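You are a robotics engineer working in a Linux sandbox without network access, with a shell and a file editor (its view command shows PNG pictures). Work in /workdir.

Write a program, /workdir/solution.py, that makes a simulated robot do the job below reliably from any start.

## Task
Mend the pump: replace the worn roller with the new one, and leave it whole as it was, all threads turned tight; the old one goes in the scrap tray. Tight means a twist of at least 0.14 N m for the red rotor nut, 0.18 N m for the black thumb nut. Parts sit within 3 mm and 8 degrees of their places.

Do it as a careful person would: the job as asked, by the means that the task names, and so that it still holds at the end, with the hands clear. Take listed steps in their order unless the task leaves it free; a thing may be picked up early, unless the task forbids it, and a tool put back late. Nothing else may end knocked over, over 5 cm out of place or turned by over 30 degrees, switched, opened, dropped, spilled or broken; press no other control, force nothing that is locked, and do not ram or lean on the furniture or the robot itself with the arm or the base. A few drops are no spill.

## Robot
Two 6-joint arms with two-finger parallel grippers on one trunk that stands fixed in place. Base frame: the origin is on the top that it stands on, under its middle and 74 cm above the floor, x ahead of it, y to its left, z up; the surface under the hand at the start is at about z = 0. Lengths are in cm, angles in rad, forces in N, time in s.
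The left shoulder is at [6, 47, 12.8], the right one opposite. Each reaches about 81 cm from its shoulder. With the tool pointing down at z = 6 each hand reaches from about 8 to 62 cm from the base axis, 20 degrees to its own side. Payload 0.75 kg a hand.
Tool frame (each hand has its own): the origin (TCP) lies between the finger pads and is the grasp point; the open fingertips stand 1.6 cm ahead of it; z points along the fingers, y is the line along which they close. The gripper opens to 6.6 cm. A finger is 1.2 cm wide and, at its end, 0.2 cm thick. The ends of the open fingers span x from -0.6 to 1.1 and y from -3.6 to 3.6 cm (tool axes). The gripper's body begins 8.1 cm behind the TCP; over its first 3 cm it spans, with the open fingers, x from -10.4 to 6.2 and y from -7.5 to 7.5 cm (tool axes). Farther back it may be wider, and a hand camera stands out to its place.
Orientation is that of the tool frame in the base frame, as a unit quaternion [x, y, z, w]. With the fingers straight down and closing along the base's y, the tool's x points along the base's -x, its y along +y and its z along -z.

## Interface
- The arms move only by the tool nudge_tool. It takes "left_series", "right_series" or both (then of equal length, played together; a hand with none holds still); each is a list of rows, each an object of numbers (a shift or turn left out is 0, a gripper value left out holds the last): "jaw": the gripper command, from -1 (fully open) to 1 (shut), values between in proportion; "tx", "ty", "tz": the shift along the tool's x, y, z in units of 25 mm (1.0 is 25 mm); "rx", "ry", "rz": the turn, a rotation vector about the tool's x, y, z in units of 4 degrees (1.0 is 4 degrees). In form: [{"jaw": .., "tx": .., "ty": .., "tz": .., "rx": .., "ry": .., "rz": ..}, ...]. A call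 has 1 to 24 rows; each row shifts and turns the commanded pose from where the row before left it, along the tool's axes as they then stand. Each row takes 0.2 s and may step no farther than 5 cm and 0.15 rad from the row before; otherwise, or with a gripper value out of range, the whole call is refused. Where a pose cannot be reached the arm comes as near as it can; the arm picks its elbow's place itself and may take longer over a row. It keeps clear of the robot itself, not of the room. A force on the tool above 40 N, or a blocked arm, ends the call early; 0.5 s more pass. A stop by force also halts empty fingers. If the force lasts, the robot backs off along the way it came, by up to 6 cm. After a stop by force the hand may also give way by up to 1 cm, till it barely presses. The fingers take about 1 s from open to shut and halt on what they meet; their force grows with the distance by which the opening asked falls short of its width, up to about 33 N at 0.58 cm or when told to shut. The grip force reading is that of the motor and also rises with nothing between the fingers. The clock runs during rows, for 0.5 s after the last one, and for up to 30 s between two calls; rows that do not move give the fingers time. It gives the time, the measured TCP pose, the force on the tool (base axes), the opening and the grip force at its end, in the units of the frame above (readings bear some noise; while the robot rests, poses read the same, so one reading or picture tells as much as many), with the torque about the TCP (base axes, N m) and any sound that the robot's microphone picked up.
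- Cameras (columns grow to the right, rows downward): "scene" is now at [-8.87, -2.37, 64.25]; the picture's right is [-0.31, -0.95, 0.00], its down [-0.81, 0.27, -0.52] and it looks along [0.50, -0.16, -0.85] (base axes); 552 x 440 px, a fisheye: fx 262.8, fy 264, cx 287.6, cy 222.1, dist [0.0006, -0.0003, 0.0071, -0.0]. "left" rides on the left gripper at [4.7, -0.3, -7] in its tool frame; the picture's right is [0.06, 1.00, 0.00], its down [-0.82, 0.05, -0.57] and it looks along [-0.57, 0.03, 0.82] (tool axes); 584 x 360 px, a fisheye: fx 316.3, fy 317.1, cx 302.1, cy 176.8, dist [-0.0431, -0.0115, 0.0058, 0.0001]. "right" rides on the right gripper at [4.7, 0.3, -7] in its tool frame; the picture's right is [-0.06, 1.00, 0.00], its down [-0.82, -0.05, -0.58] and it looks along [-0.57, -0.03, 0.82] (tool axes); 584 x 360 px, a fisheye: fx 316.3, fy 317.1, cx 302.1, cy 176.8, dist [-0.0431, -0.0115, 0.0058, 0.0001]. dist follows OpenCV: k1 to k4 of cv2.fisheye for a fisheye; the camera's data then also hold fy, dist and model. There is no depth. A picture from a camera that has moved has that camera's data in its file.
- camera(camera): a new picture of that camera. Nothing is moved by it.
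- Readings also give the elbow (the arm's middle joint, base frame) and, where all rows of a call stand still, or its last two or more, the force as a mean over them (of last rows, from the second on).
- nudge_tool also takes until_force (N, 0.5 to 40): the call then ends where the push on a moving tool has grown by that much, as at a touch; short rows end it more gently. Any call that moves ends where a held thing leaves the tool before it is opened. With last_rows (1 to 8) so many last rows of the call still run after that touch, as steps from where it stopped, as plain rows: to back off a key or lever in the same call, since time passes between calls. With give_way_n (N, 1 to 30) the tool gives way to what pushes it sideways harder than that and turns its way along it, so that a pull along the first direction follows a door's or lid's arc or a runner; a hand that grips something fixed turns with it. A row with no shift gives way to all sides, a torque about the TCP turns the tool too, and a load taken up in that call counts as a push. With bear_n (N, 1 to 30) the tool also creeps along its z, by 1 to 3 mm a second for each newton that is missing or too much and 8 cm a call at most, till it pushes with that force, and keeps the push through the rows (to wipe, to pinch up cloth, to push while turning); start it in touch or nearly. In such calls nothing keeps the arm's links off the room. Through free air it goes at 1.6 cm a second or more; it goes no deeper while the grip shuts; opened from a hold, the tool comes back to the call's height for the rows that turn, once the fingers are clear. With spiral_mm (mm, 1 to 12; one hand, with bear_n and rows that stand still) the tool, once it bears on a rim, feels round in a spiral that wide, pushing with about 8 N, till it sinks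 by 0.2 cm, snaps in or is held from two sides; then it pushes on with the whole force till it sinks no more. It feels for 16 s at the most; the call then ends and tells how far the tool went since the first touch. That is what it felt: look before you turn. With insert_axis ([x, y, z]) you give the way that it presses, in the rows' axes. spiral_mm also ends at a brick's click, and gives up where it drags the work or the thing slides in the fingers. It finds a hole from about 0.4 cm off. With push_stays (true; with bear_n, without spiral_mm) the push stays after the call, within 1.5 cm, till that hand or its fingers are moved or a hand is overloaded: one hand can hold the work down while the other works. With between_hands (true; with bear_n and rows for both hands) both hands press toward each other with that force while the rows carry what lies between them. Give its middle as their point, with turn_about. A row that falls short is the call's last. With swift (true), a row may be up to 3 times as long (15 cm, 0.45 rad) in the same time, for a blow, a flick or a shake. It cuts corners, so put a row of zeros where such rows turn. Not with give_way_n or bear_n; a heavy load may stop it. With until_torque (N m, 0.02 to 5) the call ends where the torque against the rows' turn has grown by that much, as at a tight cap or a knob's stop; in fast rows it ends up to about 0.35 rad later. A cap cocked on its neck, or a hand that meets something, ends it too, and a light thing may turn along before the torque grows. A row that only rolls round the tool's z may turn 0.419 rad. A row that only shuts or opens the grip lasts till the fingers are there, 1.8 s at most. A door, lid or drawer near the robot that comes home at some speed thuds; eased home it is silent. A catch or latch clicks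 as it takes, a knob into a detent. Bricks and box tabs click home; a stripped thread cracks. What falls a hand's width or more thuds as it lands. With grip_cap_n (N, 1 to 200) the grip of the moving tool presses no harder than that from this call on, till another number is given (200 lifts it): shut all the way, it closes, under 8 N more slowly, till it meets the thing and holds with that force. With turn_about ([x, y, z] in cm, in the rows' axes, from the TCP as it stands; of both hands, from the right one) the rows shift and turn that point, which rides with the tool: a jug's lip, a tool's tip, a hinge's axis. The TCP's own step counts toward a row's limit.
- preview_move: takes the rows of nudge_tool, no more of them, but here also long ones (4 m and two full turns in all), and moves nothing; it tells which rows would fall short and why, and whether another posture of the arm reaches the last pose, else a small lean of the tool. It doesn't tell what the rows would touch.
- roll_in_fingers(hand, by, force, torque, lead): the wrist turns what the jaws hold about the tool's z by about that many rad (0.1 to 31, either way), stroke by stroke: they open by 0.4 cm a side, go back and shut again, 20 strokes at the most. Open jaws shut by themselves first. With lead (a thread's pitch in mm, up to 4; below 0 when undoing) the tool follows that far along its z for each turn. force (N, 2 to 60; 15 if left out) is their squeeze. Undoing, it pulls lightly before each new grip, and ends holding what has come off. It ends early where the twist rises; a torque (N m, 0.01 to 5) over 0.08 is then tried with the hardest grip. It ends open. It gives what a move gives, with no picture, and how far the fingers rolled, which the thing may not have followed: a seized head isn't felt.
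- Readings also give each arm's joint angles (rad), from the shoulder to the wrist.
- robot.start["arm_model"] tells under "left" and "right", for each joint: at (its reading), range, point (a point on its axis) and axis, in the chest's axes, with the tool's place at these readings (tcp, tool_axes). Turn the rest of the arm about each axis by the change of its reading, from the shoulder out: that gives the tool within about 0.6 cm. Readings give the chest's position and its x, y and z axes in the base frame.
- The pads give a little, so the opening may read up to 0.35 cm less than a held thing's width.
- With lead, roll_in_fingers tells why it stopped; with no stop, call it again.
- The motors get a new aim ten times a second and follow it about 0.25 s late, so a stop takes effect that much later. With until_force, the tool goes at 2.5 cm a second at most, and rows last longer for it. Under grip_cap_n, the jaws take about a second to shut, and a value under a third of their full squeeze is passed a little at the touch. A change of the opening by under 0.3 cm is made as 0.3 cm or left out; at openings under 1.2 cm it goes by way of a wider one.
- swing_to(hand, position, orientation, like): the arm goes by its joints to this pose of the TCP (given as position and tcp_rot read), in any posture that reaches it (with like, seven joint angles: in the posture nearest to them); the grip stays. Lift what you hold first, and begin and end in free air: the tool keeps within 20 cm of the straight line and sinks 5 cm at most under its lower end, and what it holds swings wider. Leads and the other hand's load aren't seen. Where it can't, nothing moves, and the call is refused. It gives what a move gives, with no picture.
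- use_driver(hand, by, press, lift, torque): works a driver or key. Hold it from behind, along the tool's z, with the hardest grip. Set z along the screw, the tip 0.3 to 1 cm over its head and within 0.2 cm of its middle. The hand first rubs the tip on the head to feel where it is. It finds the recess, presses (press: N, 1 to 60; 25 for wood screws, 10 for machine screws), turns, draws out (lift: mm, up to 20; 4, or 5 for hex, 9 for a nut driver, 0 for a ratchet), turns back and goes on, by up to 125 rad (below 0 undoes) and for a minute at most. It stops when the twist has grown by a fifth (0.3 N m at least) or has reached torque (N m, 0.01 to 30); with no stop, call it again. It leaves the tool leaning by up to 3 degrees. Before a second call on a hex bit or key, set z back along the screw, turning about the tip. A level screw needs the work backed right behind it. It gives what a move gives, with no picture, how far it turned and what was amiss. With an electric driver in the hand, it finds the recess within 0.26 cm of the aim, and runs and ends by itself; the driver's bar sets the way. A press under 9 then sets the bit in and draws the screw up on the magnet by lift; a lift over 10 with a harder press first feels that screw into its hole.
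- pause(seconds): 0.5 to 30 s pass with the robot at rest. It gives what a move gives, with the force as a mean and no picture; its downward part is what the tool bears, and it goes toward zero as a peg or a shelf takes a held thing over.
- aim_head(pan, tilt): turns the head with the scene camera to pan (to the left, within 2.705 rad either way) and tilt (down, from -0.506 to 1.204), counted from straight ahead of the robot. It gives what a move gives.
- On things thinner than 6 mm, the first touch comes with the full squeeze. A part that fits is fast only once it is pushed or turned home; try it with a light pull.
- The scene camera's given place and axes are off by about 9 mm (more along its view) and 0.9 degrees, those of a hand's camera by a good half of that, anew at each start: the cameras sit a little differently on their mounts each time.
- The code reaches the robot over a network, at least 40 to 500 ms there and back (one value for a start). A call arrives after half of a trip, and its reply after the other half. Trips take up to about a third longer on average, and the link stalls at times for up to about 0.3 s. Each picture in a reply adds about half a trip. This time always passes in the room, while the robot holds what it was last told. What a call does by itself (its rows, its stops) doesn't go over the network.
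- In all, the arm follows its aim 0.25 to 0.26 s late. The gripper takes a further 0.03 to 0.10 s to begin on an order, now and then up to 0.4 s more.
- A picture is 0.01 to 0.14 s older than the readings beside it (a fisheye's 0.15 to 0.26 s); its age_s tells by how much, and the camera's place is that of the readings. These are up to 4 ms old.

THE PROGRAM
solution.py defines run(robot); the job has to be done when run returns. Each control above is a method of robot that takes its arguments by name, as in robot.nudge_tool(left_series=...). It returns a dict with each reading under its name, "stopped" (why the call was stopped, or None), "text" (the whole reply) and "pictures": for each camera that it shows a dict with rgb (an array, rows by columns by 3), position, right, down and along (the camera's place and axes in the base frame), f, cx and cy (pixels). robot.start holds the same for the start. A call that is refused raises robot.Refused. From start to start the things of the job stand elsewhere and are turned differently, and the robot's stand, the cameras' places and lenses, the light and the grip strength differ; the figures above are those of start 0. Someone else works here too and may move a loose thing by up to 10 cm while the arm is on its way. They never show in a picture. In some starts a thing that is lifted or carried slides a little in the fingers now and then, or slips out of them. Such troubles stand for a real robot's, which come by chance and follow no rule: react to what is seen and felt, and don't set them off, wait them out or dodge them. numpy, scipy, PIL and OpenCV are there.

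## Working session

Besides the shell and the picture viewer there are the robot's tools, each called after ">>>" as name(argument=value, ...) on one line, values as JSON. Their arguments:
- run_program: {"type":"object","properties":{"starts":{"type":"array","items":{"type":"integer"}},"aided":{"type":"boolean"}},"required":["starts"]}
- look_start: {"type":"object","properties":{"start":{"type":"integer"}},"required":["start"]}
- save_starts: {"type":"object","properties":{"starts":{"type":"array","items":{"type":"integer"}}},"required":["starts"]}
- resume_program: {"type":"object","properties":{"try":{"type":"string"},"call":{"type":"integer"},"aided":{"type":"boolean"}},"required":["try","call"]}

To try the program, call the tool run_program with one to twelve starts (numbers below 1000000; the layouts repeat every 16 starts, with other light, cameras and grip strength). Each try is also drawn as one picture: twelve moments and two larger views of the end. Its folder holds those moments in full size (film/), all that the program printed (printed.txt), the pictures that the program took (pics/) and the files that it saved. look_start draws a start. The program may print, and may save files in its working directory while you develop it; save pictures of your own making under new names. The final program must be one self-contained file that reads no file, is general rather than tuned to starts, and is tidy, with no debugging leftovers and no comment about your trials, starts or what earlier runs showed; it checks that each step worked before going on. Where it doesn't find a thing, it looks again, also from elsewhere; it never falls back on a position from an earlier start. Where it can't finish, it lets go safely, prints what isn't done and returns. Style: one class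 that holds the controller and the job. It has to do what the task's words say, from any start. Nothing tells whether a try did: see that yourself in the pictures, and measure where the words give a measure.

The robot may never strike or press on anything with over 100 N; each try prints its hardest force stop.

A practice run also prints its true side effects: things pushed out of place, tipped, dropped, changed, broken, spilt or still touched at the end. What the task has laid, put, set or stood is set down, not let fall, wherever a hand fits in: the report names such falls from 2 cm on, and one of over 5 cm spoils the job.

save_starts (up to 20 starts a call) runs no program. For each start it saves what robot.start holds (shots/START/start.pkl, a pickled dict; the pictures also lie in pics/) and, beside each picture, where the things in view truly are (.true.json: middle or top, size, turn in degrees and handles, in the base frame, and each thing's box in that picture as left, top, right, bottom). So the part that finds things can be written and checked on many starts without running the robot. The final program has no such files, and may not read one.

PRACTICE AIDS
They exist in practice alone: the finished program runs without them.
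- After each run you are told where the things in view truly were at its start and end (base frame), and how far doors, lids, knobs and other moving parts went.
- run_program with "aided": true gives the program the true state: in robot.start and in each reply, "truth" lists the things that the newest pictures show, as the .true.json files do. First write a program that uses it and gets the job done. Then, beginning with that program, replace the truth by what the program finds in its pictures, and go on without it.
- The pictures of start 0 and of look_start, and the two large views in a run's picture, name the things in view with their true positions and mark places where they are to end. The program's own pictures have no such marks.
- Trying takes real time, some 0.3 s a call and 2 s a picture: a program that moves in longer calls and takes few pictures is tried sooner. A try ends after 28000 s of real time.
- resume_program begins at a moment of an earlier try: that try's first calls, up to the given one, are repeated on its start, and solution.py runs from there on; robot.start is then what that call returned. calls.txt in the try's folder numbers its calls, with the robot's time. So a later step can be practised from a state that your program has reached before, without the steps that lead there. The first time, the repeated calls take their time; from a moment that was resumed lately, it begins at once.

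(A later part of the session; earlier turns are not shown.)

```bash
cd /workdir && cat src/d_ctrl.py
```

```text
# ---------------------------------------------------------------- the controller and the job

FULL_OPENING = 6.6
ROLL_LIMIT = 2.95
TRAVEL_HEIGHT = 17.5
HEAD_AIMS = ((0.0, 1.0), (-0.5, 1.1), (0.5, 1.1))
LEANS = np.radians([0, 15, -15, 28, -28, -36, 45])
# A part that is held far askew is put down nearly upright or, failing that, on its side.
TIPS = np.radians([0, 12, -12, 24, -24, 90, -90, 100, -100, 110, -110])
TRIES = 5
# Errors that are learnt: the pump's x, y and yaw, then for each arm six joint offsets, two sags and
# the camera's mount.
ARM_SPREAD = np.r_[0.03, 0.02, 0.02, 0.07, 0.05, 0.04, 0.004, 0.004, [0.5] * 3, [0.008] * 3]
LOCAL_SPREAD = scatter(0.04, 0.04, 0.04, 0.002, 0.002, 0.002)
# By how much a joint's command leads it while it moves down or up, with the hand 40 cm out.
LEADS = np.array([[-4, -38, -16, -4, -7, -5], [4, -2, 3, 4, 7, 5]]) / 1000
# Nearer to its shoulder than this, the hand makes the upper arm lean back, where a wall may be.
LEAST_STRETCH = 30.0


def jaw_for(opening):
    return float(np.clip(1 - 2 * opening / FULL_OPENING, -1, 1))


class PumpMender:
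    """Drives the arms and does the job. A step that goes wrong raises a RuntimeError and is tried anew."""

    def __init__(self, robot):
        self.robot = robot
        self.reading = robot.start
        self.parts = make_parts()
        self.leaflet = pose([7, 0, 0])
        self.tray = None
        self.rotor = np.eye(4)
        self.worn_pin = None
        self.setbacks = 0
        self.free = np.zeros(GRID.shape[:2], bool)
        self.errors = np.r_[30.0, 0.0, 0.0, np.zeros(2 * len(ARM_SPREAD))]
        self.scene_fix = inv(self.pump_pose())
        self.spread = np.diag(np.r_[1.5, 1.5, 0.03, ARM_SPREAD, ARM_SPREAD] ** 2)
        self.arms = {}
        for index, hand in enumerate(HANDS):
            self.arms[hand] = SimpleNamespace(
                chain=make_chain(robot.start["arm_model"][hand], robot.start["chest position"]),
                slot=3 + index * len(ARM_SPREAD) + np.arange(len(ARM_SPREAD)),
                mount=inv(self.read_pose(hand)) @ make_view(robot.start["pictures"][hand]).given,
                command=None, leads=LEADS.copy(), local=np.eye(4), holds=None, grasp=None, unsure=False,
                mounted=False, resting=False)

    # ------------------------------------------------------------ readings and their errors

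    def call(self, control, **arguments):
        self.reading = getattr(self.robot, control)(**arguments)
        return self.reading

    def read_pose(self, hand):
        return pose(self.reading[hand + "_position"], Rotation.from_quat(self.reading[hand + "_tcp_rot"]).as_matrix())

    def angles(self, hand):
        return np.array(self.reading[hand + "_joint angles"])[JOINTS]

    def opening(self, hand):
        return self.reading[hand + "_gripper_width"]

    def pump_pose(self, errors=None):
        errors = self.errors if errors is None else errors
        return pose([errors[0], errors[1], 0], UP * errors[2])

    def joint_errors(self, hand, angles, errors):
        own = errors[self.arms[hand].slot]
        levers = -forward(self.arms[hand].chain, angles)[1][2, 1:3]
        return own[:6] + np.r_[0, own[6:8] * (levers - [45, 33]) / 10, 0, 0, 0]

    def modelled(self, hand, read, errors):
        """Where the tool is by the learnt errors, when it is read at this pose."""
        chain, angles = self.arms[hand].chain, self.angles(hand)
        true = forward(chain, angles + self.joint_errors(hand, angles, errors))[0]
        return inv(self.pump_pose(errors)) @ true @ inv(forward(chain, angles)[0]) @ read

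    def tool(self, hand):
        return self.modelled(hand, self.read_pose(hand), self.errors) @ self.arms[hand].local

    def mount(self, hand, errors=None):
        errors = self.errors if errors is None else errors
        return self.arms[hand].mount @ twist(errors[self.arms[hand].slot[8:]])

    def angles_for(self, hand, goal, near=None, least_bend=0.24):
        """The joint readings at which the tool truly has this pose, and by how much they miss it."""
        arm = self.arms[hand]
        near = self.angles(hand) if near is None else near
        goal = self.pump_pose() @ goal @ inv(arm.local)
        true, miss = inverse(arm.chain, goal, near + self.errors[arm.slot[:6]], least_bend)
        return true - self.joint_errors(hand, true, self.errors), miss

    def aim(self, hand):
        """The joint angles that are commanded."""
        arm = self.arms[hand]
        return inverse(arm.chain, arm.command, self.angles(hand), 0.1)[0]

    # ------------------------------------------------------------ moving

    def leads(self, hand, angles):
        """The band of leads within which the joints stick; the shoulder's grows with its load."""
        arm = self.arms[hand]
        return arm.leads * [1, -forward(arm.chain, angles)[1][2, 1] / 40, 1, 1, 1, 1]

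    def rows(self, start, poses, jaw=None):
        rows = []
        for goal in poses:
            step = untwist(inv(start) @ goal) / np.repeat([2.5, np.radians(4)], 3)
            rows.append(dict(zip(("tx", "ty", "tz", "rx", "ry", "rz"), map(float, step))))
            if jaw is not None:
                rows[-1]["jaw"] = jaw_for(jaw)
            start = goal
        return rows

    def send(self, hand, poses, jaw=None):
        """Commands these poses (as read, base frame) one after the other."""
        arm = self.arms[hand]
        steps, start = [], arm.command
        for goal in poses:
            way = gap(start, goal)
            count = int(max(np.linalg.norm(way[:3]) / 4.5, np.linalg.norm(way[3:]) / 0.145)) + 1
            steps += [moved(start, way * (index + 1) / count) for index in range(count)]
            start = goal
        rows, arm.command = self.rows(arm.command, steps, jaw), None
        for first in range(0, len(rows), 24):
            reply = self.call("nudge_tool", **{hand + "_series": rows[first:first + 24]})
            if reply["stopped"] or "out of reach" in reply["text"]:
                break
        else:
            arm.command = start
        if arm.holds and self.opening(hand) < 0.7 * self.parts[arm.holds].width:
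            self.lose(hand)
        if reply["stopped"]:
            raise RuntimeError(f"the {hand} arm was stopped: {reply['stopped']}")
        return arm.command is not None

    def resume_command(self, hand):
        """Commands the pose at which the arm stays as it is."""
        arm = self.arms[hand]
        angles, _ = inverse(arm.chain, self.read_pose(hand), self.angles(hand))
        angles = angles + self.leads(hand, angles).mean(0)
        angles[2] = max(angles[2], 0.3)
        command = forward(arm.chain, angles)[0]
        self.call("swing_to", hand=hand, position=command[:3, 3].tolist(),
                  orientation=Rotation.from_matrix(command[:3, :3]).as_quat().tolist(),
                  like=np.insert(angles, 2, 0.0).tolist())
        arm.command = command

    def move(self, hand, *goals, jaw=None, pace=3.0):
        """Goes through these poses on straight lines, with the joints' friction made up for."""
        arm = self.arms[hand]
        if arm.command is None:
            self.resume_command(hand)
        start, arm.resting = self.tool(hand), False
        angles = self.angles_for(hand, start)[0]
        lead = self.aim(hand) - angles
        poses, run = [], np.zeros(6)
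        for goal in goals:
            roll = wrapped(self.angles_for(hand, goal, angles)[0][5])
            spin = (np.clip(roll, -ROLL_LIMIT, ROLL_LIMIT) - angles[5]) * arm.chain.sense
            goal = rolled(goal, (np.clip(roll, -ROLL_LIMIT, ROLL_LIMIT) - roll) * arm.chain.sense)
            way = gap(start, rolled(goal, -spin))
            count = int(max(np.linalg.norm(way[:3]) / pace, (np.linalg.norm(way[3:]) + abs(spin)) / 0.14)) + 1
            for part in np.arange(1, count + 1) / count:
                wanted = self.angles_for(hand, rolled(moved(start, way * part), spin * part), angles)[0]
                step, angles = wanted - angles, wanted
                run = np.where(run * step > 0, run + step, step)
                low, high = self.leads(hand, angles)
                if np.linalg.norm(way[:3]) < 1.2:
                    low, high = np.minimum(low, lead), np.maximum(high, lead)
                lead = np.clip(lead + 6 * step, low, high)
                poses.append(forward(arm.chain, angles + lead)[0])
            start = goal
        if not self.send(hand, poses + poses[-1:], jaw):
            return False
        lead = angles + lead - inverse(arm.chain, self.read_pose(hand), self.angles(hand))[0]
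        for joint in np.flatnonzero((np.abs(run) > 0.04) & (angles[2] > 0.7)):
            side = int(run[joint] > 0)
            change = np.clip(lead[joint] - self.leads(hand, angles)[side, joint], -0.006, 0.006)
            arm.leads[side, joint] += 0.3 * change
        return True

    def trim(self, hand, goal, point=(0, 0, 0), within=0.05, tries=5, height=np.inf):
        """Brings a point of the tool over its goal with the wrist, which sticks the least.

        The shoulder helps if the point is more than height too high or too low.
        """
        arm = self.arms[hand]
        for attempt in range(tries):
            error = gap(self.tool(hand) @ pose(point), goal @ pose(point))
            self.note("   trim", hand, np.round(10 * error[:3], 1), np.round(np.degrees(error[3:]), 1), arm.command is not None and np.round(1000 * (self.aim(hand) - self.angles(hand)), 1))  # DEV
            joints = [3, 4, 1] if abs(error[2]) > height else [3, 4]
            if np.linalg.norm(error[:2]) < within * (1 + 0.25 * attempt) and len(joints) == 2:
                return
            if arm.command is None or np.linalg.norm(error[:2]) > 0.4 or len(joints) == 3 and abs(error[2]) > 1.0:
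                self.move(hand, goal, pace=1.0)
                continue
            angles, aim = self.angles(hand), self.aim(hand)
            tool, jacobian = forward(arm.chain, angles)
            levers = jacobian[:3] + np.cross(jacobian[3:].T, tool[:3, :3] @ point).T
            steps = np.linalg.solve(levers[:len(joints), joints], (self.pump_pose()[:3, :3] @ error[:3])[:len(joints)])
            edges = angles + np.array([[0.9, 0.1], [0.1, 0.9]]) @ self.leads(hand, angles)
            for joint, step in zip(joints, steps):
                if abs(step) > 0.001:
                    aim[joint] = step + (max if step > 0 else min)(aim[joint], edges[int(step > 0), joint])
            self.send(hand, [forward(arm.chain, aim)[0]] * 2)

    def settle(self, hand, goal):
        """Makes up for what a move to this pose has missed."""
        self.trim(hand, goal, within=0.12, tries=4, height=0.25)

    def ease(self, hand):
        """Takes the load off an arm that presses on something."""
        arm = self.arms[hand]
        if arm.command is None:
            self.resume_command(hand)
        else:
            angles = self.angles(hand)
            self.send(hand, [forward(arm.chain, angles + self.leads(hand, angles).mean(0))[0]])

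    def roll(self, hand):
        """The wrist's angle, clockwise from above."""
        return self.angles(hand)[5] * self.arms[hand].chain.sense

    def twirl(self, hand, roll, opening, place=None, rate=0.41, **options):
        """Sets the fingers, then turns the wrist alone to this angle.

        The other joints creep meanwhile; given a place, they are made to creep toward it, and to
        stand in for the elbow, which hardly does.
        """
        arm = self.arms[hand]
        if arm.command is None:
            self.resume_command(hand)
        angles, aim = self.angles(hand), self.aim(hand)
        if place is not None:
            wanted = self.angles_for(hand, pointing_down(place, yaw_of(self.tool(hand))))[0]
            jacobian = forward(arm.chain, angles)[1] * np.c_[[1, 1, 1, 8, 8, 8]]
            costs = jacobian.T @ jacobian
            steps = np.linalg.solve(costs + np.diag([0, 0, 60, 0, 0, 0]), costs @ (wanted - angles))
            low, high = self.leads(hand, angles)
            aim[:5] = (angles + np.clip((low + high) / 2 + 2.5 * steps, low, high))[:5]
        start, angle = forward(arm.chain, aim)[0], roll - aim[5] * arm.chain.sense
        count = int(abs(angle) / rate) + 1
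        rows = self.rows(arm.command, [start]) * (place is not None) + [{"jaw": jaw_for(opening)}]
        rows += [{"rz": float(angle / count / np.radians(4))}] * count
        reply = self.call("nudge_tool", **{hand + "_series": rows}, **options)
        arm.command = None if reply["stopped"] or "out of reach" in reply["text"] else rolled(start, angle)
        return reply

    def set_jaw(self, hand, opening, **options):
        self.call("nudge_tool", **{hand + "_series": [{"jaw": jaw_for(opening)}]}, **options)
        return self.opening(hand)

    # ------------------------------------------------------------ looking

    def picture(self, hand):
        """A picture from a hand, with the camera's and the tool's pose and the fingers masked."""
        arm = self.arms[hand]
        view = make_view(self.robot.camera(camera=hand)["pictures"][hand])
        view.hand, view.read = hand, view.given @ inv(arm.mount)
        view.opening = self.opening(hand)
        self.place_view(view)
        self.keep(view)  # DEV
        return view

    def place_view(self, view):
        view.tool = self.modelled(view.hand, view.read, self.errors) @ self.arms[view.hand].local
        view.camera = view.tool @ self.mount(view.hand)
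        from_tool, view.hidden = inv(self.mount(view.hand)), 0 * view.hidden
        for side in (-1, 1):
            wedge = np.vstack([FINGER_TIP, FINGER_INNER_EDGE, FINGER_OUTER_EDGE, [-3.0, 0.8, -6.0], [2.0, 0.5, -6.0]])
            root = [[x, y, z] for x, z in ((2.1, -2.7), (3.0, -4.0), (0, -6.0)) for y in (0.4, 4.5)]
            hide(view, apply(from_tool, on_finger(wedge, side, view.opening)))
            hide(view, apply(from_tool, on_finger(root, side, view.opening)))

    def learn(self, predict, hand, view, edges_from, floor, span=0, least=(40, 0.55), shifts=()):
        """Fits an outline whose pose in the camera's frame follows from the errors, and updates these."""
        expected = predict(self.errors)
        jacobian = np.zeros((6, len(self.errors)))
        for index in np.r_[0:3, self.arms[hand].slot]:
            nearby = predict(self.errors + 1e-5 * np.eye(len(self.errors))[index])
            jacobian[:, index] = untwist(inv(expected) @ nearby) / 1e-5
        spread = jacobian @ self.spread @ jacobian.T + floor
        starts = [expected]
        if span:
            before, after = slide(view, edges_from(inv(expected)[:3, 3]), expected, span)
            starts = [pose(turn=np.cross(before, after)) @ expected, pose(10 * (after - before)) @ expected]
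            starts += [shifted(expected, shift) for shift in shifts]
        reaches = (12, 8, 5, 3, 2) if span else (5, 3, 2)
        best = max((fit(view, edges_from, expected, spread, start, reaches) for start in starts), key=lambda f: f.count)
        step, known = untwist(inv(expected) @ best.placed), np.linalg.inv(spread)
        self.note("   learn", hand, best.count, round(best.share, 2), "maha", round(step @ known @ step, 1), view=view, fit=best)  # DEV
        if best.count < least[0] or best.share < least[1] or step @ known @ step > 80:
            return None
        gain = self.spread @ jacobian.T @ known
        self.errors = self.errors + gain @ step
        self.spread = self.spread - gain @ (spread - best.spread) @ gain.T
        return best.placed

    def learn_mount(self, view):
        """Finds how the camera sits on the hand from the fingers' outline."""
        bare = SimpleNamespace(**{**vars(view), "hidden": 0 * view.hidden})
        placed = self.learn(lambda errors: inv(self.mount(view.hand, errors)), view.hand, bare,
                            lambda eye: finger_outline(view.opening), scatter(0.01, 0.01, 0.01, 0.001, 0.001, 0.001),
                            span=40, least=(88, 0.88), shifts=0.5 * (np.array(list(np.ndindex(3, 3, 3))) - 1))
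        self.place_view(view)
        return placed is not None

    def pump_solids(self):
        """The pump as it now is; the parts on it have some play, and count for less."""
        solids = list(FRAME)
        for part in self.parts.values():
            if part.state == "fitted" and "roller" not in part.name:
                solids += set_at(part.solids, np.r_[part.seat[:2, 3], (part.place if part.tight else part.seat)[2, 3]], 0.4)
        return solids

    def past_load(self, view):
        """The picture with what its hand holds masked."""
        arm = self.arms[view.hand]
        return without(view, self.parts[arm.holds].solids, view.tool @ arm.grasp) if arm.holds else view

    def sight_pump(self, view, span=0):
        """Corrects the arm's pose by the pump's outline in its picture."""
        hand, arm, solids = view.hand, self.arms[view.hand], self.pump_solids()
        carry = view.tool[:3, :3]
        lever = np.block([[carry, np.cross(view.tool[:3, 3], carry.T).T], [np.zeros((3, 3)), carry]])
        placed = self.learn(lambda errors: inv(self.modelled(hand, view.read, errors) @ self.mount(hand, errors)),
                            hand, self.past_load(view), lambda eye: outline(solids, eye), lever @ LOCAL_SPREAD @ lever.T, span)
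        if placed is None:
            return False
        arm.local = inv(self.modelled(hand, view.read, self.errors)) @ inv(placed) @ inv(self.mount(hand))
        self.note("   local", np.round(10 * gap(view.tool, inv(placed) @ inv(self.mount(hand)))[:3], 1), np.round(10 * arm.local[:3, 3], 1), np.round(np.degrees(rotvec(arm.local[:3, :3])), 2))  # DEV
        self.place_view(view)
        return True

    def sight_rotor(self, view, bare=None, search=False):
        """Measures how the rotor is turned."""
        starts = [rolled(self.rotor, angle) for angle in np.radians(np.arange(-45, 45, 6) if search else [-10, -5, 5, 10])]
        found = match(self.past_load(view), rotor_solids(bare), self.rotor, scatter(0.03, 0.03, 0.03, 0.001, 0.001, 0.1),
                      starts=starts)
        self.note("   rotor", round(np.degrees(heading(found.place)), 1), found.count, round(found.share, 2), view=view, fit=found)  # DEV
        if found.count < 40 or found.share < 0.62:
            return False
        self.rotor = pose(turn=UP * heading(found.place))
        return True

    def best_fit(self, view, part, fits):
        """The part's pose by the best of some fits, if that is a good one. The first is the likeliest."""
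        found = max(fits, key=lambda found: (found.count >= 20) * (found.share + 0.08 * (found is fits[0])))
        self.note("   part", part.name, np.round(found.place[:3, 3], 2), "tilt", round(np.degrees(tilt(found.place)), 1), found.count, round(found.share, 2), *([np.round([f.share for f in fits[:1] + sorted(fits[1:], key=lambda f: -f.share)[:2]], 2)] if len(fits) > 1 else []), view=view, fit=found)  # DEV
        if found.count < 20 or found.share < 0.66:
            return None
        return rolled(found.place, hole_yaw(view, found.place)) if part.name == "disc" else found.place

    def sight_part(self, view, part, guess, spread, span=8, starts=()):
        """The part's pose if it is seen near the guess."""
        return self.best_fit(view, part, [match_part(view, part, guess, spread, span, starts)])

    def sight_loose(self, view, part, spots):
        """The pose of a loose part if it is seen near one of these spots, upright or fallen over."""
        def fit_at(spot, guess):
            uneven = 0.008 if spot[2, 3] < 1 else 0.1
            found = match_part(view, part, guess, scatter(1.5, 1.5, 0.3, uneven, uneven, 0.1), 14)
            found.share *= found.count >= 20 and apply(found.place, UP * part.middle)[2] > spot[2, 3] - 0.5
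            return found

        upright = [fit_at(spot, spot) for spot in spots]
        upright.sort(key=lambda found: -min(found.share, 0.85))
        fallen = [fit_at(spot, tipped(part, rolled(spot, yaw), tip)) for spot in spots * bool(upright[0].share < 0.85)
                  for tip in part.tips for yaw in (ANY_YAW[::2] if tip < 3 else [0])]
        self.note("   fallen", np.round(sorted([f.share for f in fallen])[-3:], 2), "upright", np.round([f.share for f in upright], 2))  # DEV
        return self.best_fit(view, part, upright[:1] + [found for found in fallen if found.share > 0.78])

    def check_load(self, view):
        """Measures how the held part sits in the fingers, and gives its pose."""
        arm = self.arms[view.hand]
        part, guess, spread = self.parts[arm.holds], view.tool @ arm.grasp, scatter(0.3, 0.3, 0.3, 0.1, 0.1, 0.03)
        place = self.best_fit(view, part, [match(view, part.solids, guess, spread / 25),
                                           match_part(view, part, guess, spread)])
        if place is None:
            slid = [view.tool @ pose([x, 0, 1.3 + z], [0, pivot, 0]) @ pose([0, 0, -1.3]) @ arm.grasp
                    for x in (-0.5, 0, 0.5) for z in (-0.5, 0, 0.5) for pivot in (-0.5, -0.2, 0, 0.2, 0.5)]
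            place = self.sight_part(view, part, guess, 9 * spread, 12, slid)
        if place is None:
            arm.unsure = True
            raise RuntimeError(f"the {part.name} doesn't sit in the fingers as it should")
        arm.grasp, arm.unsure = inv(view.tool) @ place, False
        self.note("   grasp", np.round(10 * arm.grasp[:3, 3], 1), np.round(np.degrees(arm.grasp[:2, 2]), 1))  # DEV
        return place

    def lose(self, hand):
        arm = self.arms[hand]
        part, arm.holds = self.parts[arm.holds], None
        part.state, part.place = "lost", self.tool(hand) @ arm.grasp
        raise RuntimeError(f"the {part.name} slipped out of the fingers")

    def scene_view(self):
        view = make_view(self.robot.camera(camera="scene")["pictures"]["scene"])
        view.camera = self.scene_fix @ view.given
        ball = 6.0 * unit(np.array(list(np.ndindex(3, 3, 3))) - 1.0)
        for hand, arm in self.arms.items():
            tool = self.tool(hand)
            joints = [*apply(inv(self.pump_pose()), [arm.chain.points[0], self.reading[hand + "_elbow"]]),
                      apply(tool, -19 * UP)]
            links = [np.vstack([start + ball, end + ball]) for start, end in zip(joints, joints[1:])]
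            load = [apply(tool @ arm.grasp, corners(self.parts[arm.holds].solids))] if arm.holds else []
            for points in links + load + [apply(tool, 1.15 * gripper_points(FULL_OPENING))]:
                hide(view, apply(inv(view.camera), points))
        self.keep(view)  # DEV
        return view

    def bench_masks(self, view, height):
        """What a picture shows of the bench, without the pump, the robot and the leaflet."""
        masks = bench_map(without(view, self.pump_solids() + self.robot_solids(7.0)), height)
        before = apply(inv(self.leaflet), np.dstack([GRID, 0 * GRID[..., 0]]))
        before = (before[..., 0] < 0.3 * height) | grown(masks["bench"], 10) & (np.abs(before[..., 1]) > 15)
        return {name: mask & before for name, mask in masks.items()}

    def robot_solids(self, up_to=40.0):
        feet = [cylinder(11.0, 0.0, 12.0, at=(3, side * 47)) for side in (-1, 1)]
        return set_at([cylinder(5.5, 0.0, 7.0), cylinder(3.0, 0.0, up_to)] + feet, inv(self.pump_pose())[:3, 3])
```

```bash
cd /workdir && sed -n 1,345p src/e_job.py
```

```text
    # ------------------------------------------------------------ choosing poses

    def shoulder(self, hand):
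        return apply(inv(self.pump_pose()), self.arms[hand].chain.points[0])[:2]

    def stretch(self, hand, place):
        return np.linalg.norm(np.asarray(place)[:2] - self.shoulder(hand))

    def bearing(self, hand, place):
        """The yaw at which the wrist is in the middle of its range."""
        return np.arctan2(*(np.asarray(place)[:2] - self.shoulder(hand))[::-1])

    def nearer_hand(self, place):
        return min(HANDS, key=lambda hand: self.stretch(hand, place))

    def reaches(self, hand, goal):
        """Whether the arm can come down to this pose from the height of travel."""
        angles, miss = self.angles_for(hand, goal, least_bend=0.5)
        if miss > 0.05 or abs(wrapped(angles[5])) > ROLL_LIMIT:
            return False
        return self.angles_for(hand, raised(goal, TRAVEL_HEIGHT - goal[2, 3]), angles)[1] < 0.3

    def clearance(self, goal, opening, but=None):
        """How near the gripper comes to other things on its way down to this pose."""
        points = apply(goal, gripper_points(opening))
        headroom = points[gripper_points(opening)[:, 2] < -5.5, 2].min()
        things = [(self.pump_solids() + self.robot_solids(), np.eye(4))]
        things += [(part.solids[:1], part.place) for part in self.parts.values()
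                   if part.state == "loose" and part.place is not None and part is not but]
        if self.tray is not None:
            things.append((TRAY_WALLS, self.tray))
        gaps = [distance(solid, apply(inv(place), points)).min() for solids, place in things for solid in solids]
        board = apply(inv(self.leaflet), points)
        return min(*gaps, headroom, (0.87 * (0.55 * board[:, 2] - board[:, 0]) + np.maximum(np.abs(board[:, 1]) - 30, 0)).min())

    def choose(self, options, opening=None, but=None):
        """The hand and pose of the cheapest (cost, hand, pose) that is in reach and, given an opening, clear."""
        rated, best = [], (np.inf, None, None)
        for cost, hand, goal in options:
            if self.stretch(hand, goal[:3, 3]) < 70 and goal[2, 2] < -0.66:
                roll = wrapped(self.bearing(hand, goal[:3, 3]) - yaw_of(goal))
                rated.append((cost + 0.1 * abs(roll - self.roll(hand)) + 0.1 * abs(roll), hand, goal))
        for cost, hand, goal in sorted(rated, key=lambda option: option[0]):
            if cost < best[0]:
                room = np.inf if opening is None else self.clearance(goal, opening, but)
                cost += 3 * max(1.5 - room, 0) ** 2
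                if room > -0.2 and cost < best[0] and self.reaches(hand, goal):
                    best = cost, hand, goal
        return best[1:]

    def grasps(self, part, place, hand):
        """Ways to take a loose part; those along its axis and with this hand cost least."""
        options = []
        for other in HANDS:
            for lean in LEANS[:1] if part.period and self.stretch(other, place[:3, 3]) < 50 else LEANS:
                for yaw in part.yaws if part.period or abs(place[2, 2]) > 0.95 else (0, np.pi):
                    goal = grasp_at(part, place, yaw, lean)
                    angle = askew(inv(goal) @ place)
                    options.append((6 * (other != hand) + 6 * (angle > 0.2) + 10 * angle, other, goal))
        return options

    def placings(self, hand, spot, keep_yaw=False, tips=(0,)):
        """The tool's poses that bring what it holds onto this spot, turned in any way that looks the same."""
        arm = self.arms[hand]
        part = self.parts[arm.holds]
        yaws = np.arange(0, 2 * np.pi - 0.1, part.period) if part.period else ANY_YAW
        return [(5 * (keep_yaw and yaw != 0) + 20 * abs(tip), hand, tipped(part, rolled(spot, yaw), tip) @ inv(arm.grasp))
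                for yaw in yaws for tip in tips]

    # ------------------------------------------------------------ getting about

    def travel(self, hand, goal, opening=None):
        """Goes up, across and down, once the other arm is out of the way."""
        self.rest(HANDS[hand == "left"])
        self.cross(hand, goal, opening)

    def cross(self, hand, goal, opening=None):
        now = self.tool(hand)
        if apart(now, goal) < 1.5 and np.linalg.norm(gap(now, goal)[3:]) < 0.25:
            poses = [raised(goal, now[2, 3] - goal[2, 3])] * bool(now[2, 3] > goal[2, 3] + 1)
        else:
            start, end = (raised(frame, max(TRAVEL_HEIGHT - frame[2, 3], 0)) for frame in (now, goal))
            middle = moved(start, gap(start, end) / 2)
            away = np.r_[middle[:2, 3] - self.shoulder(hand), 0]
            lacking = LEAST_STRETCH - np.linalg.norm(away)
            poses = [start] * bool(start[2, 3] > now[2, 3] + 0.3) + [shifted(middle, lacking * unit(away))] * bool(lacking > 2)
            poses += [end] * bool(end[2, 3] > goal[2, 3] + 0.3)
        for _ in range(2):
            if self.move(hand, *poses, goal, jaw=opening, pace=3.5):
                return
            poses = poses[-1:] if apart(self.tool(hand), goal) > 1.5 else []

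    def rest(self, hand):
        if not self.arms[hand].resting:
            place = apply(inv(self.pump_pose()), [33, 32 if hand == "left" else -32, 25])
            self.cross(hand, pointing_down(place))
            self.arms[hand].resting = True

    def look_from(self, hand, place, yaw):
        """A picture from over this place, or from as near to it as the arm comes."""
        away = np.asarray(place[:2]) - self.shoulder(hand)
        stretch = np.clip(np.linalg.norm(away), LEAST_STRETCH, 61.5 - 0.45 * place[2])
        place = np.r_[self.shoulder(hand) + stretch * unit(away), place[2]]
        self.travel(hand, pointing_down(place, yaw), None if self.arms[hand].holds else FULL_OPENING)
        return self.picture(hand)

    # ------------------------------------------------------------ finding things

    def find_pump(self):
        for hand in HANDS:
            self.rest(hand)
        for pan, down in HEAD_AIMS:
            self.call("aim_head", pan=pan, tilt=down)
            view = self.scene_view()
            fits = [match(view, self.pump_solids(), pose(patch[:3, 3]), scatter(2, 2, 0.7, 0.012, 0.012, 0.03), 10)
                    for patch in patches(bench_map(view, 12.0), "amber", self.parts["guard"].area)]
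            best = max(fits, key=lambda found: found.count, default=None)
            self.note("pump", best and (best.count, best.share, best.place[:3, 3]), view=view, fit=best)  # DEV
            if best and best.count > 80 and best.share > 0.5:
                self.errors[:2] = (inv(self.scene_fix) @ best.place)[:2, 3]
                view.camera = inv(best.placed)
                self.scene_fix = view.camera @ inv(view.given)
                foot = leaflet_foot(bench_map(without(view, self.pump_solids()), 0.0))
                self.leaflet = self.leaflet if foot is None else foot
                self.sight_tray(view)
                self.sight_bench(view)
                self.note("leaflet", foot is not None and (foot[0, 3], np.degrees(heading(foot))), "tray", self.tray is not None and self.tray[:2, 3])  # DEV
                return
        raise RuntimeError("the pump isn't to be seen")

    def calibrate(self, hand):
        """Learns an arm's errors from the fingers and from the pump, seen from several sides."""
        side = 1 if hand == "left" else -1
        before = self.errors.copy(), self.spread.copy()
        lift, seen = self.setbacks * 1.0, 0
        for x, y, z, yaw in ((-8, 5, 21, 0.0), (-3, 4, 19, 0.0), (-5, 8, 18, -0.8), (-1, 9, 18, -1.4), (-3, 5, 19, 0.5)):
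            view = self.look_from(hand, [x - lift, side * y, z + lift + 1.5 * (not seen)], side * yaw)
            if not self.arms[hand].mounted:
                self.arms[hand].mounted = self.learn_mount(view)
            seen += self.sight_pump(view, 16 if seen else 60)
        if seen < 4 or not self.arms[hand].mounted:
            (self.errors, self.spread), self.arms[hand].local, self.arms[hand].mounted = before, np.eye(4), False
            raise RuntimeError(f"the {hand} hand's camera doesn't make out the pump")

    def sight_tray(self, view):
        found = patches(self.bench_masks(view, 2.0), "yellow", 90.0)
        if found:
            self.tray = found[0] if self.tray is None else min(found, key=lambda patch: apart(patch, self.tray))
        return bool(found)

    def sight_bench(self, view):
        """Notes where the bench is bare."""
        masks = self.bench_masks(view, 0.0)
        self.free = np.where(masks["seen"], masks["bench"], self.free)

    def survey(self, at_once=False):
        """Pictures of the bench from one place after another; the first may be taken with the arms as they are."""
        if at_once:
            yield self.scene_view()
        for hand in HANDS:
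            self.rest(hand)
        yield self.scene_view()
        for x, y in ((5, 0), (4, -18), (4, 18), (-9, -12), (-9, 12), (-20, -18), (-20, 18), (-8, -30)):
            hand = self.nearer_hand([x, y])
            yield self.look_from(hand, [x, y + (4 if hand == "left" else -4), TRAVEL_HEIGHT + 0.5], 0.0)

    def spots_of(self, view, part, near):
        """Where a picture shows something like this part, nearest first; a lost part may lie on the pump."""
        found, solids = patches(self.bench_masks(view, 0.7 * part.height), part.colour, part.area), self.pump_solids()
        for top in {solid.top for solid in solids if solid.half.min() > 2 and part.state == "lost"}:
            for patch in patches(bench_map(view, top + 0.7 * part.height), part.colour, part.area, anywhere=True):
                if top == max([0] + [solid.top for solid in solids if plan_distance(solid, patch[:3, 3]) < 0]):
                    found.append(raised(patch, top))
        others = [other.place for other in self.parts.values() if other is not part and other.place is not None
                  and (other.state == "loose" or other.state == "fitted" and other.colour == part.colour)]
        found = [patch for patch in found if all(apart(patch, other) > 1.5 for other in others)]
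        turns = [wrapped(heading(patch) - yaw_of(near), np.pi) * (part.name == "guard") for patch in found]
        found = [pose(patch[:3, 3], UP * (yaw_of(near) + turn)) for patch, turn in zip(found, turns)]
        return sorted(found, key=lambda patch: apart(patch, near))

    def likely_spots(self, part):
        near, tried = np.eye(4) if part.place is None else part.place, []
        if part.state == "loose" and part.place is not None:
            yield part.place
        for view in self.survey():
            for spot in self.spots_of(view, part, near)[:3]:
                if sum(apart(spot, other) < 2 for other in tried) < 2:
                    tried.append(spot)
                    yield spot

    def find(self, part, hand):
        """Brings a hand over a loose part, and measures how the part lies."""
        for guess in self.likely_spots(part):
            guess = guess if tilt(guess) < 0.5 else spot_under(part, guess)
            options = self.grasps(part, guess, hand)
            options += [(cost + 30, other, raised(goal, 3)) for cost, other, goal in options]
            taker, goal = self.choose(options, self.room_for(part), part)
            self.note(" guess", part.name, guess[:3, 3], taker)  # DEV
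            if taker is None:
                continue
            self.travel(taker, raised(goal, 7), FULL_OPENING)
            view = self.picture(taker)
            spots = [spot for spot in self.spots_of(view, part, guess)[:3] if apart(spot, guess) < 13]
            place = self.sight_loose(view, part, spots + [guess])
            if place is not None:
                part.state, part.place = "loose", place
                return
        part.state = "lost"
        raise RuntimeError(f"the {part.name} isn't to be found")

    def room_at(self, part, yaw):
        """For each place on the bench, how far the part would lie from other things."""
        free = self.free.copy()
        for other in self.parts.values():
            if other.state == "loose" and other.place is not None:
                free &= plan_distance(other.solids[0], apply(inv(other.place), np.dstack([GRID, 0 * self.free]))) > 0.5
        room = cv2.distanceTransform(free.astype(np.uint8), cv2.DIST_L2, 5) * CELL
        ends = np.ptp(part.solids[0].half) / CELL * np.array([-np.sin(yaw), np.cos(yaw)])
        return np.min([np.roll(room, np.round(side * ends).astype(int), (0, 1)) for side in (-1, 0, 1)], 0) - part.width / 2

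    def free_place(self, hand, taker):
        """The tool's pose to set what it holds down on bare bench, within easy reach of the taker too."""
        part = self.parts[self.arms[hand].holds]
        view = self.scene_view()
        self.sight_tray(view)
        self.sight_bench(view)
        spots, now, options = GRID[::4, ::4].reshape(-1, 2), self.tool(hand)[:2, 3], []
        stretches = np.array([np.linalg.norm(spots - self.shoulder(other), axis=1) for other in (hand, taker)])
        handy = (stretches.max(0) < 54) & (stretches.min(0) > LEAST_STRETCH) & (spots[:, 0] > 9 - self.errors[0])
        for yaw in np.radians([0, 45, 90, -45] if part.name == "guard" else [0]):
            room = self.room_at(part, yaw)[::4, ::4].ravel()
            costs = np.linalg.norm(spots - now, axis=1) + 6 * np.maximum(4.0 - room, 0) + np.maximum(spots[:, 0], 0)
            options += [(costs[index] + 3 * abs(yaw), *spots[index], yaw) for index in np.flatnonzero(handy & (room > 1.3))]
        tips = TIPS if len(part.tips) and askew(self.arms[hand].grasp) > 0.55 else TIPS[:1]
        for _, x, y, yaw in sorted(options)[::3][:60]:
            goal = self.choose(self.placings(hand, pose([x, y, 0], UP * yaw), bool(part.period), tips), self.room_for(part))[1]
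            if goal is not None and self.clearance(goal, self.room_for(part)) > 1.0:
                return goal
        raise RuntimeError(f"there is no room for the {part.name}")

    # ------------------------------------------------------------ taking and putting down

    def room_for(self, part):
        """The opening with which the fingers pass round a part."""
        return min(part.width + 1.3, FULL_OPENING)

    def holder(self, part):
        return next((hand for hand in HANDS if self.arms[hand].holds == part.name), None)

    def grip(self, hand, part):
        if abs(self.set_jaw(hand, 0, grip_cap_n=200) - part.width) > 0.4:
            self.set_jaw(hand, self.room_for(part))
            raise RuntimeError(f"the fingers missed the {part.name}")

    def take(self, hand, part):
        """Notes that the hand holds the part; a round part's y axis is taken along the tool's."""
        arm, grasp = self.arms[hand], inv(self.tool(hand)) @ part.place
        arm.grasp = grasp if part.period else rolled(grasp, yaw_of(inv(grasp)))
        arm.holds, arm.unsure, part.state = part.name, False, "held"

    def let_go(self, hand, state, keep_shut=False):
        arm = self.arms[hand]
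        part = self.parts[arm.holds]
        part.state, part.place, arm.holds = state, self.tool(hand) @ arm.grasp, None
        if not keep_shut:
            self.ease(hand)
            self.set_jaw(hand, min(part.width + 1.0, FULL_OPENING))

    def pick_up(self, part, hand):
        """Takes a loose part from the bench, with this hand if it can, and tells which hand has it."""
        self.find(part, hand)
        hand, goal = self.choose(self.grasps(part, part.place, hand), self.room_for(part), part)
        if hand is None:
            raise RuntimeError(f"the fingers can't get at the {part.name}")
        yaw, lean = yaw_of(goal) - yaw_of(part.place), np.arcsin(-goal[2, 0])
        heights = (2.5, 0.0)
        if apart(self.tool(hand), goal) > 1.5 or np.linalg.norm(gap(self.tool(hand), goal)[3:]) > 0.25:
            heights = (4.5, *heights)
        for height in heights:
            goal = raised(grasp_at(part, part.place, yaw, lean), height)
            if height > 3:
                self.travel(hand, goal, self.room_for(part))
            else:
                self.move(hand, goal, jaw=self.room_for(part), pace=1.0)
            doubt = 1.0 if height > 3 else 0.4
            place = self.sight_part(self.picture(hand), part, part.place, scatter(doubt, doubt, 0.3, 0.008, 0.008, 0.04),
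                                    int(24 * doubt))
            if place is None and (height or not self.setbacks):
                raise RuntimeError(f"the {part.name} is no longer where it was")
            part.place = part.place if place is None else place
        self.settle(hand, grasp_at(part, part.place, yaw, lean))
        self.grip(hand, part)
        self.take(hand, part)
        self.move(hand, raised(self.tool(hand), 3), pace=1.5)
        self.check_load(self.picture(hand))
        return hand

    def lower(self, hand, goal):
        """Sets what the hand holds down, where the tool has this pose, and draws the hand up."""
        arm = self.arms[hand]
        place = goal @ arm.grasp
        if not arm.unsure:
            self.check_load(self.picture(hand))
        goal, ground = place @ inv(arm.grasp), lowest(place, corners(self.parts[arm.holds].solids))
        goal = raised(goal, max(ground - lowest(goal, gripper_points(self.opening(hand))), 0))
        self.move(hand, raised(goal, 1.2), pace=1.5)
        for depth in (0.25, 0.6):
            self.move(hand, raised(goal, -depth), pace=0.4)
            self.note("   lowered", np.round(10 * gap(goal, self.tool(hand))[:3], 1), self.reading[hand + "_ft_force"])  # DEV
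            if self.tool(hand)[2, 3] < goal[2, 3] + 0.15 or self.reading[hand + "_ft_force"][2] > 12:
                break
        self.let_go(hand, "loose")
        self.move(hand, raised(self.tool(hand), 5), pace=1.5)

    def set_aside(self, part, taker):
        """Puts a held part on the bench, where this hand can take it."""
        hand = self.holder(part)
        goal = self.free_place(hand, taker)
        self.travel(hand, raised(goal, 4))
        self.lower(hand, goal)
        part.place = spot_under(part, part.place)
        part.place[2, 3] = 0.0

    def holds_well(self, hand):
        """Whether the hand holds its part straight and by its middle."""
        arm = self.arms[hand]
        part = self.parts[arm.holds]
        angle, off = askew(arm.grasp), abs(arm.grasp[0, 3] - part.ahead)
        return not arm.unsure and (angle < 0.1 and off < 0.25 if part.tight else angle < 0.17 and off < 0.7)

    def fetch(self, part, hand):
        """Sees to it that this hand has a good hold of the part."""
        for _ in range(5):
            holder = self.holder(part) or self.pick_up(part, hand)
            if holder == hand and self.holds_well(hand):
                return
            self.set_aside(part, hand)
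        raise RuntimeError(f"the {hand} hand gets no good hold of the {part.name}")

    # ------------------------------------------------------------ work on the pump

    def hand_for(self, part):
        return self.nearer_hand(part.seat[:3, 3])
```

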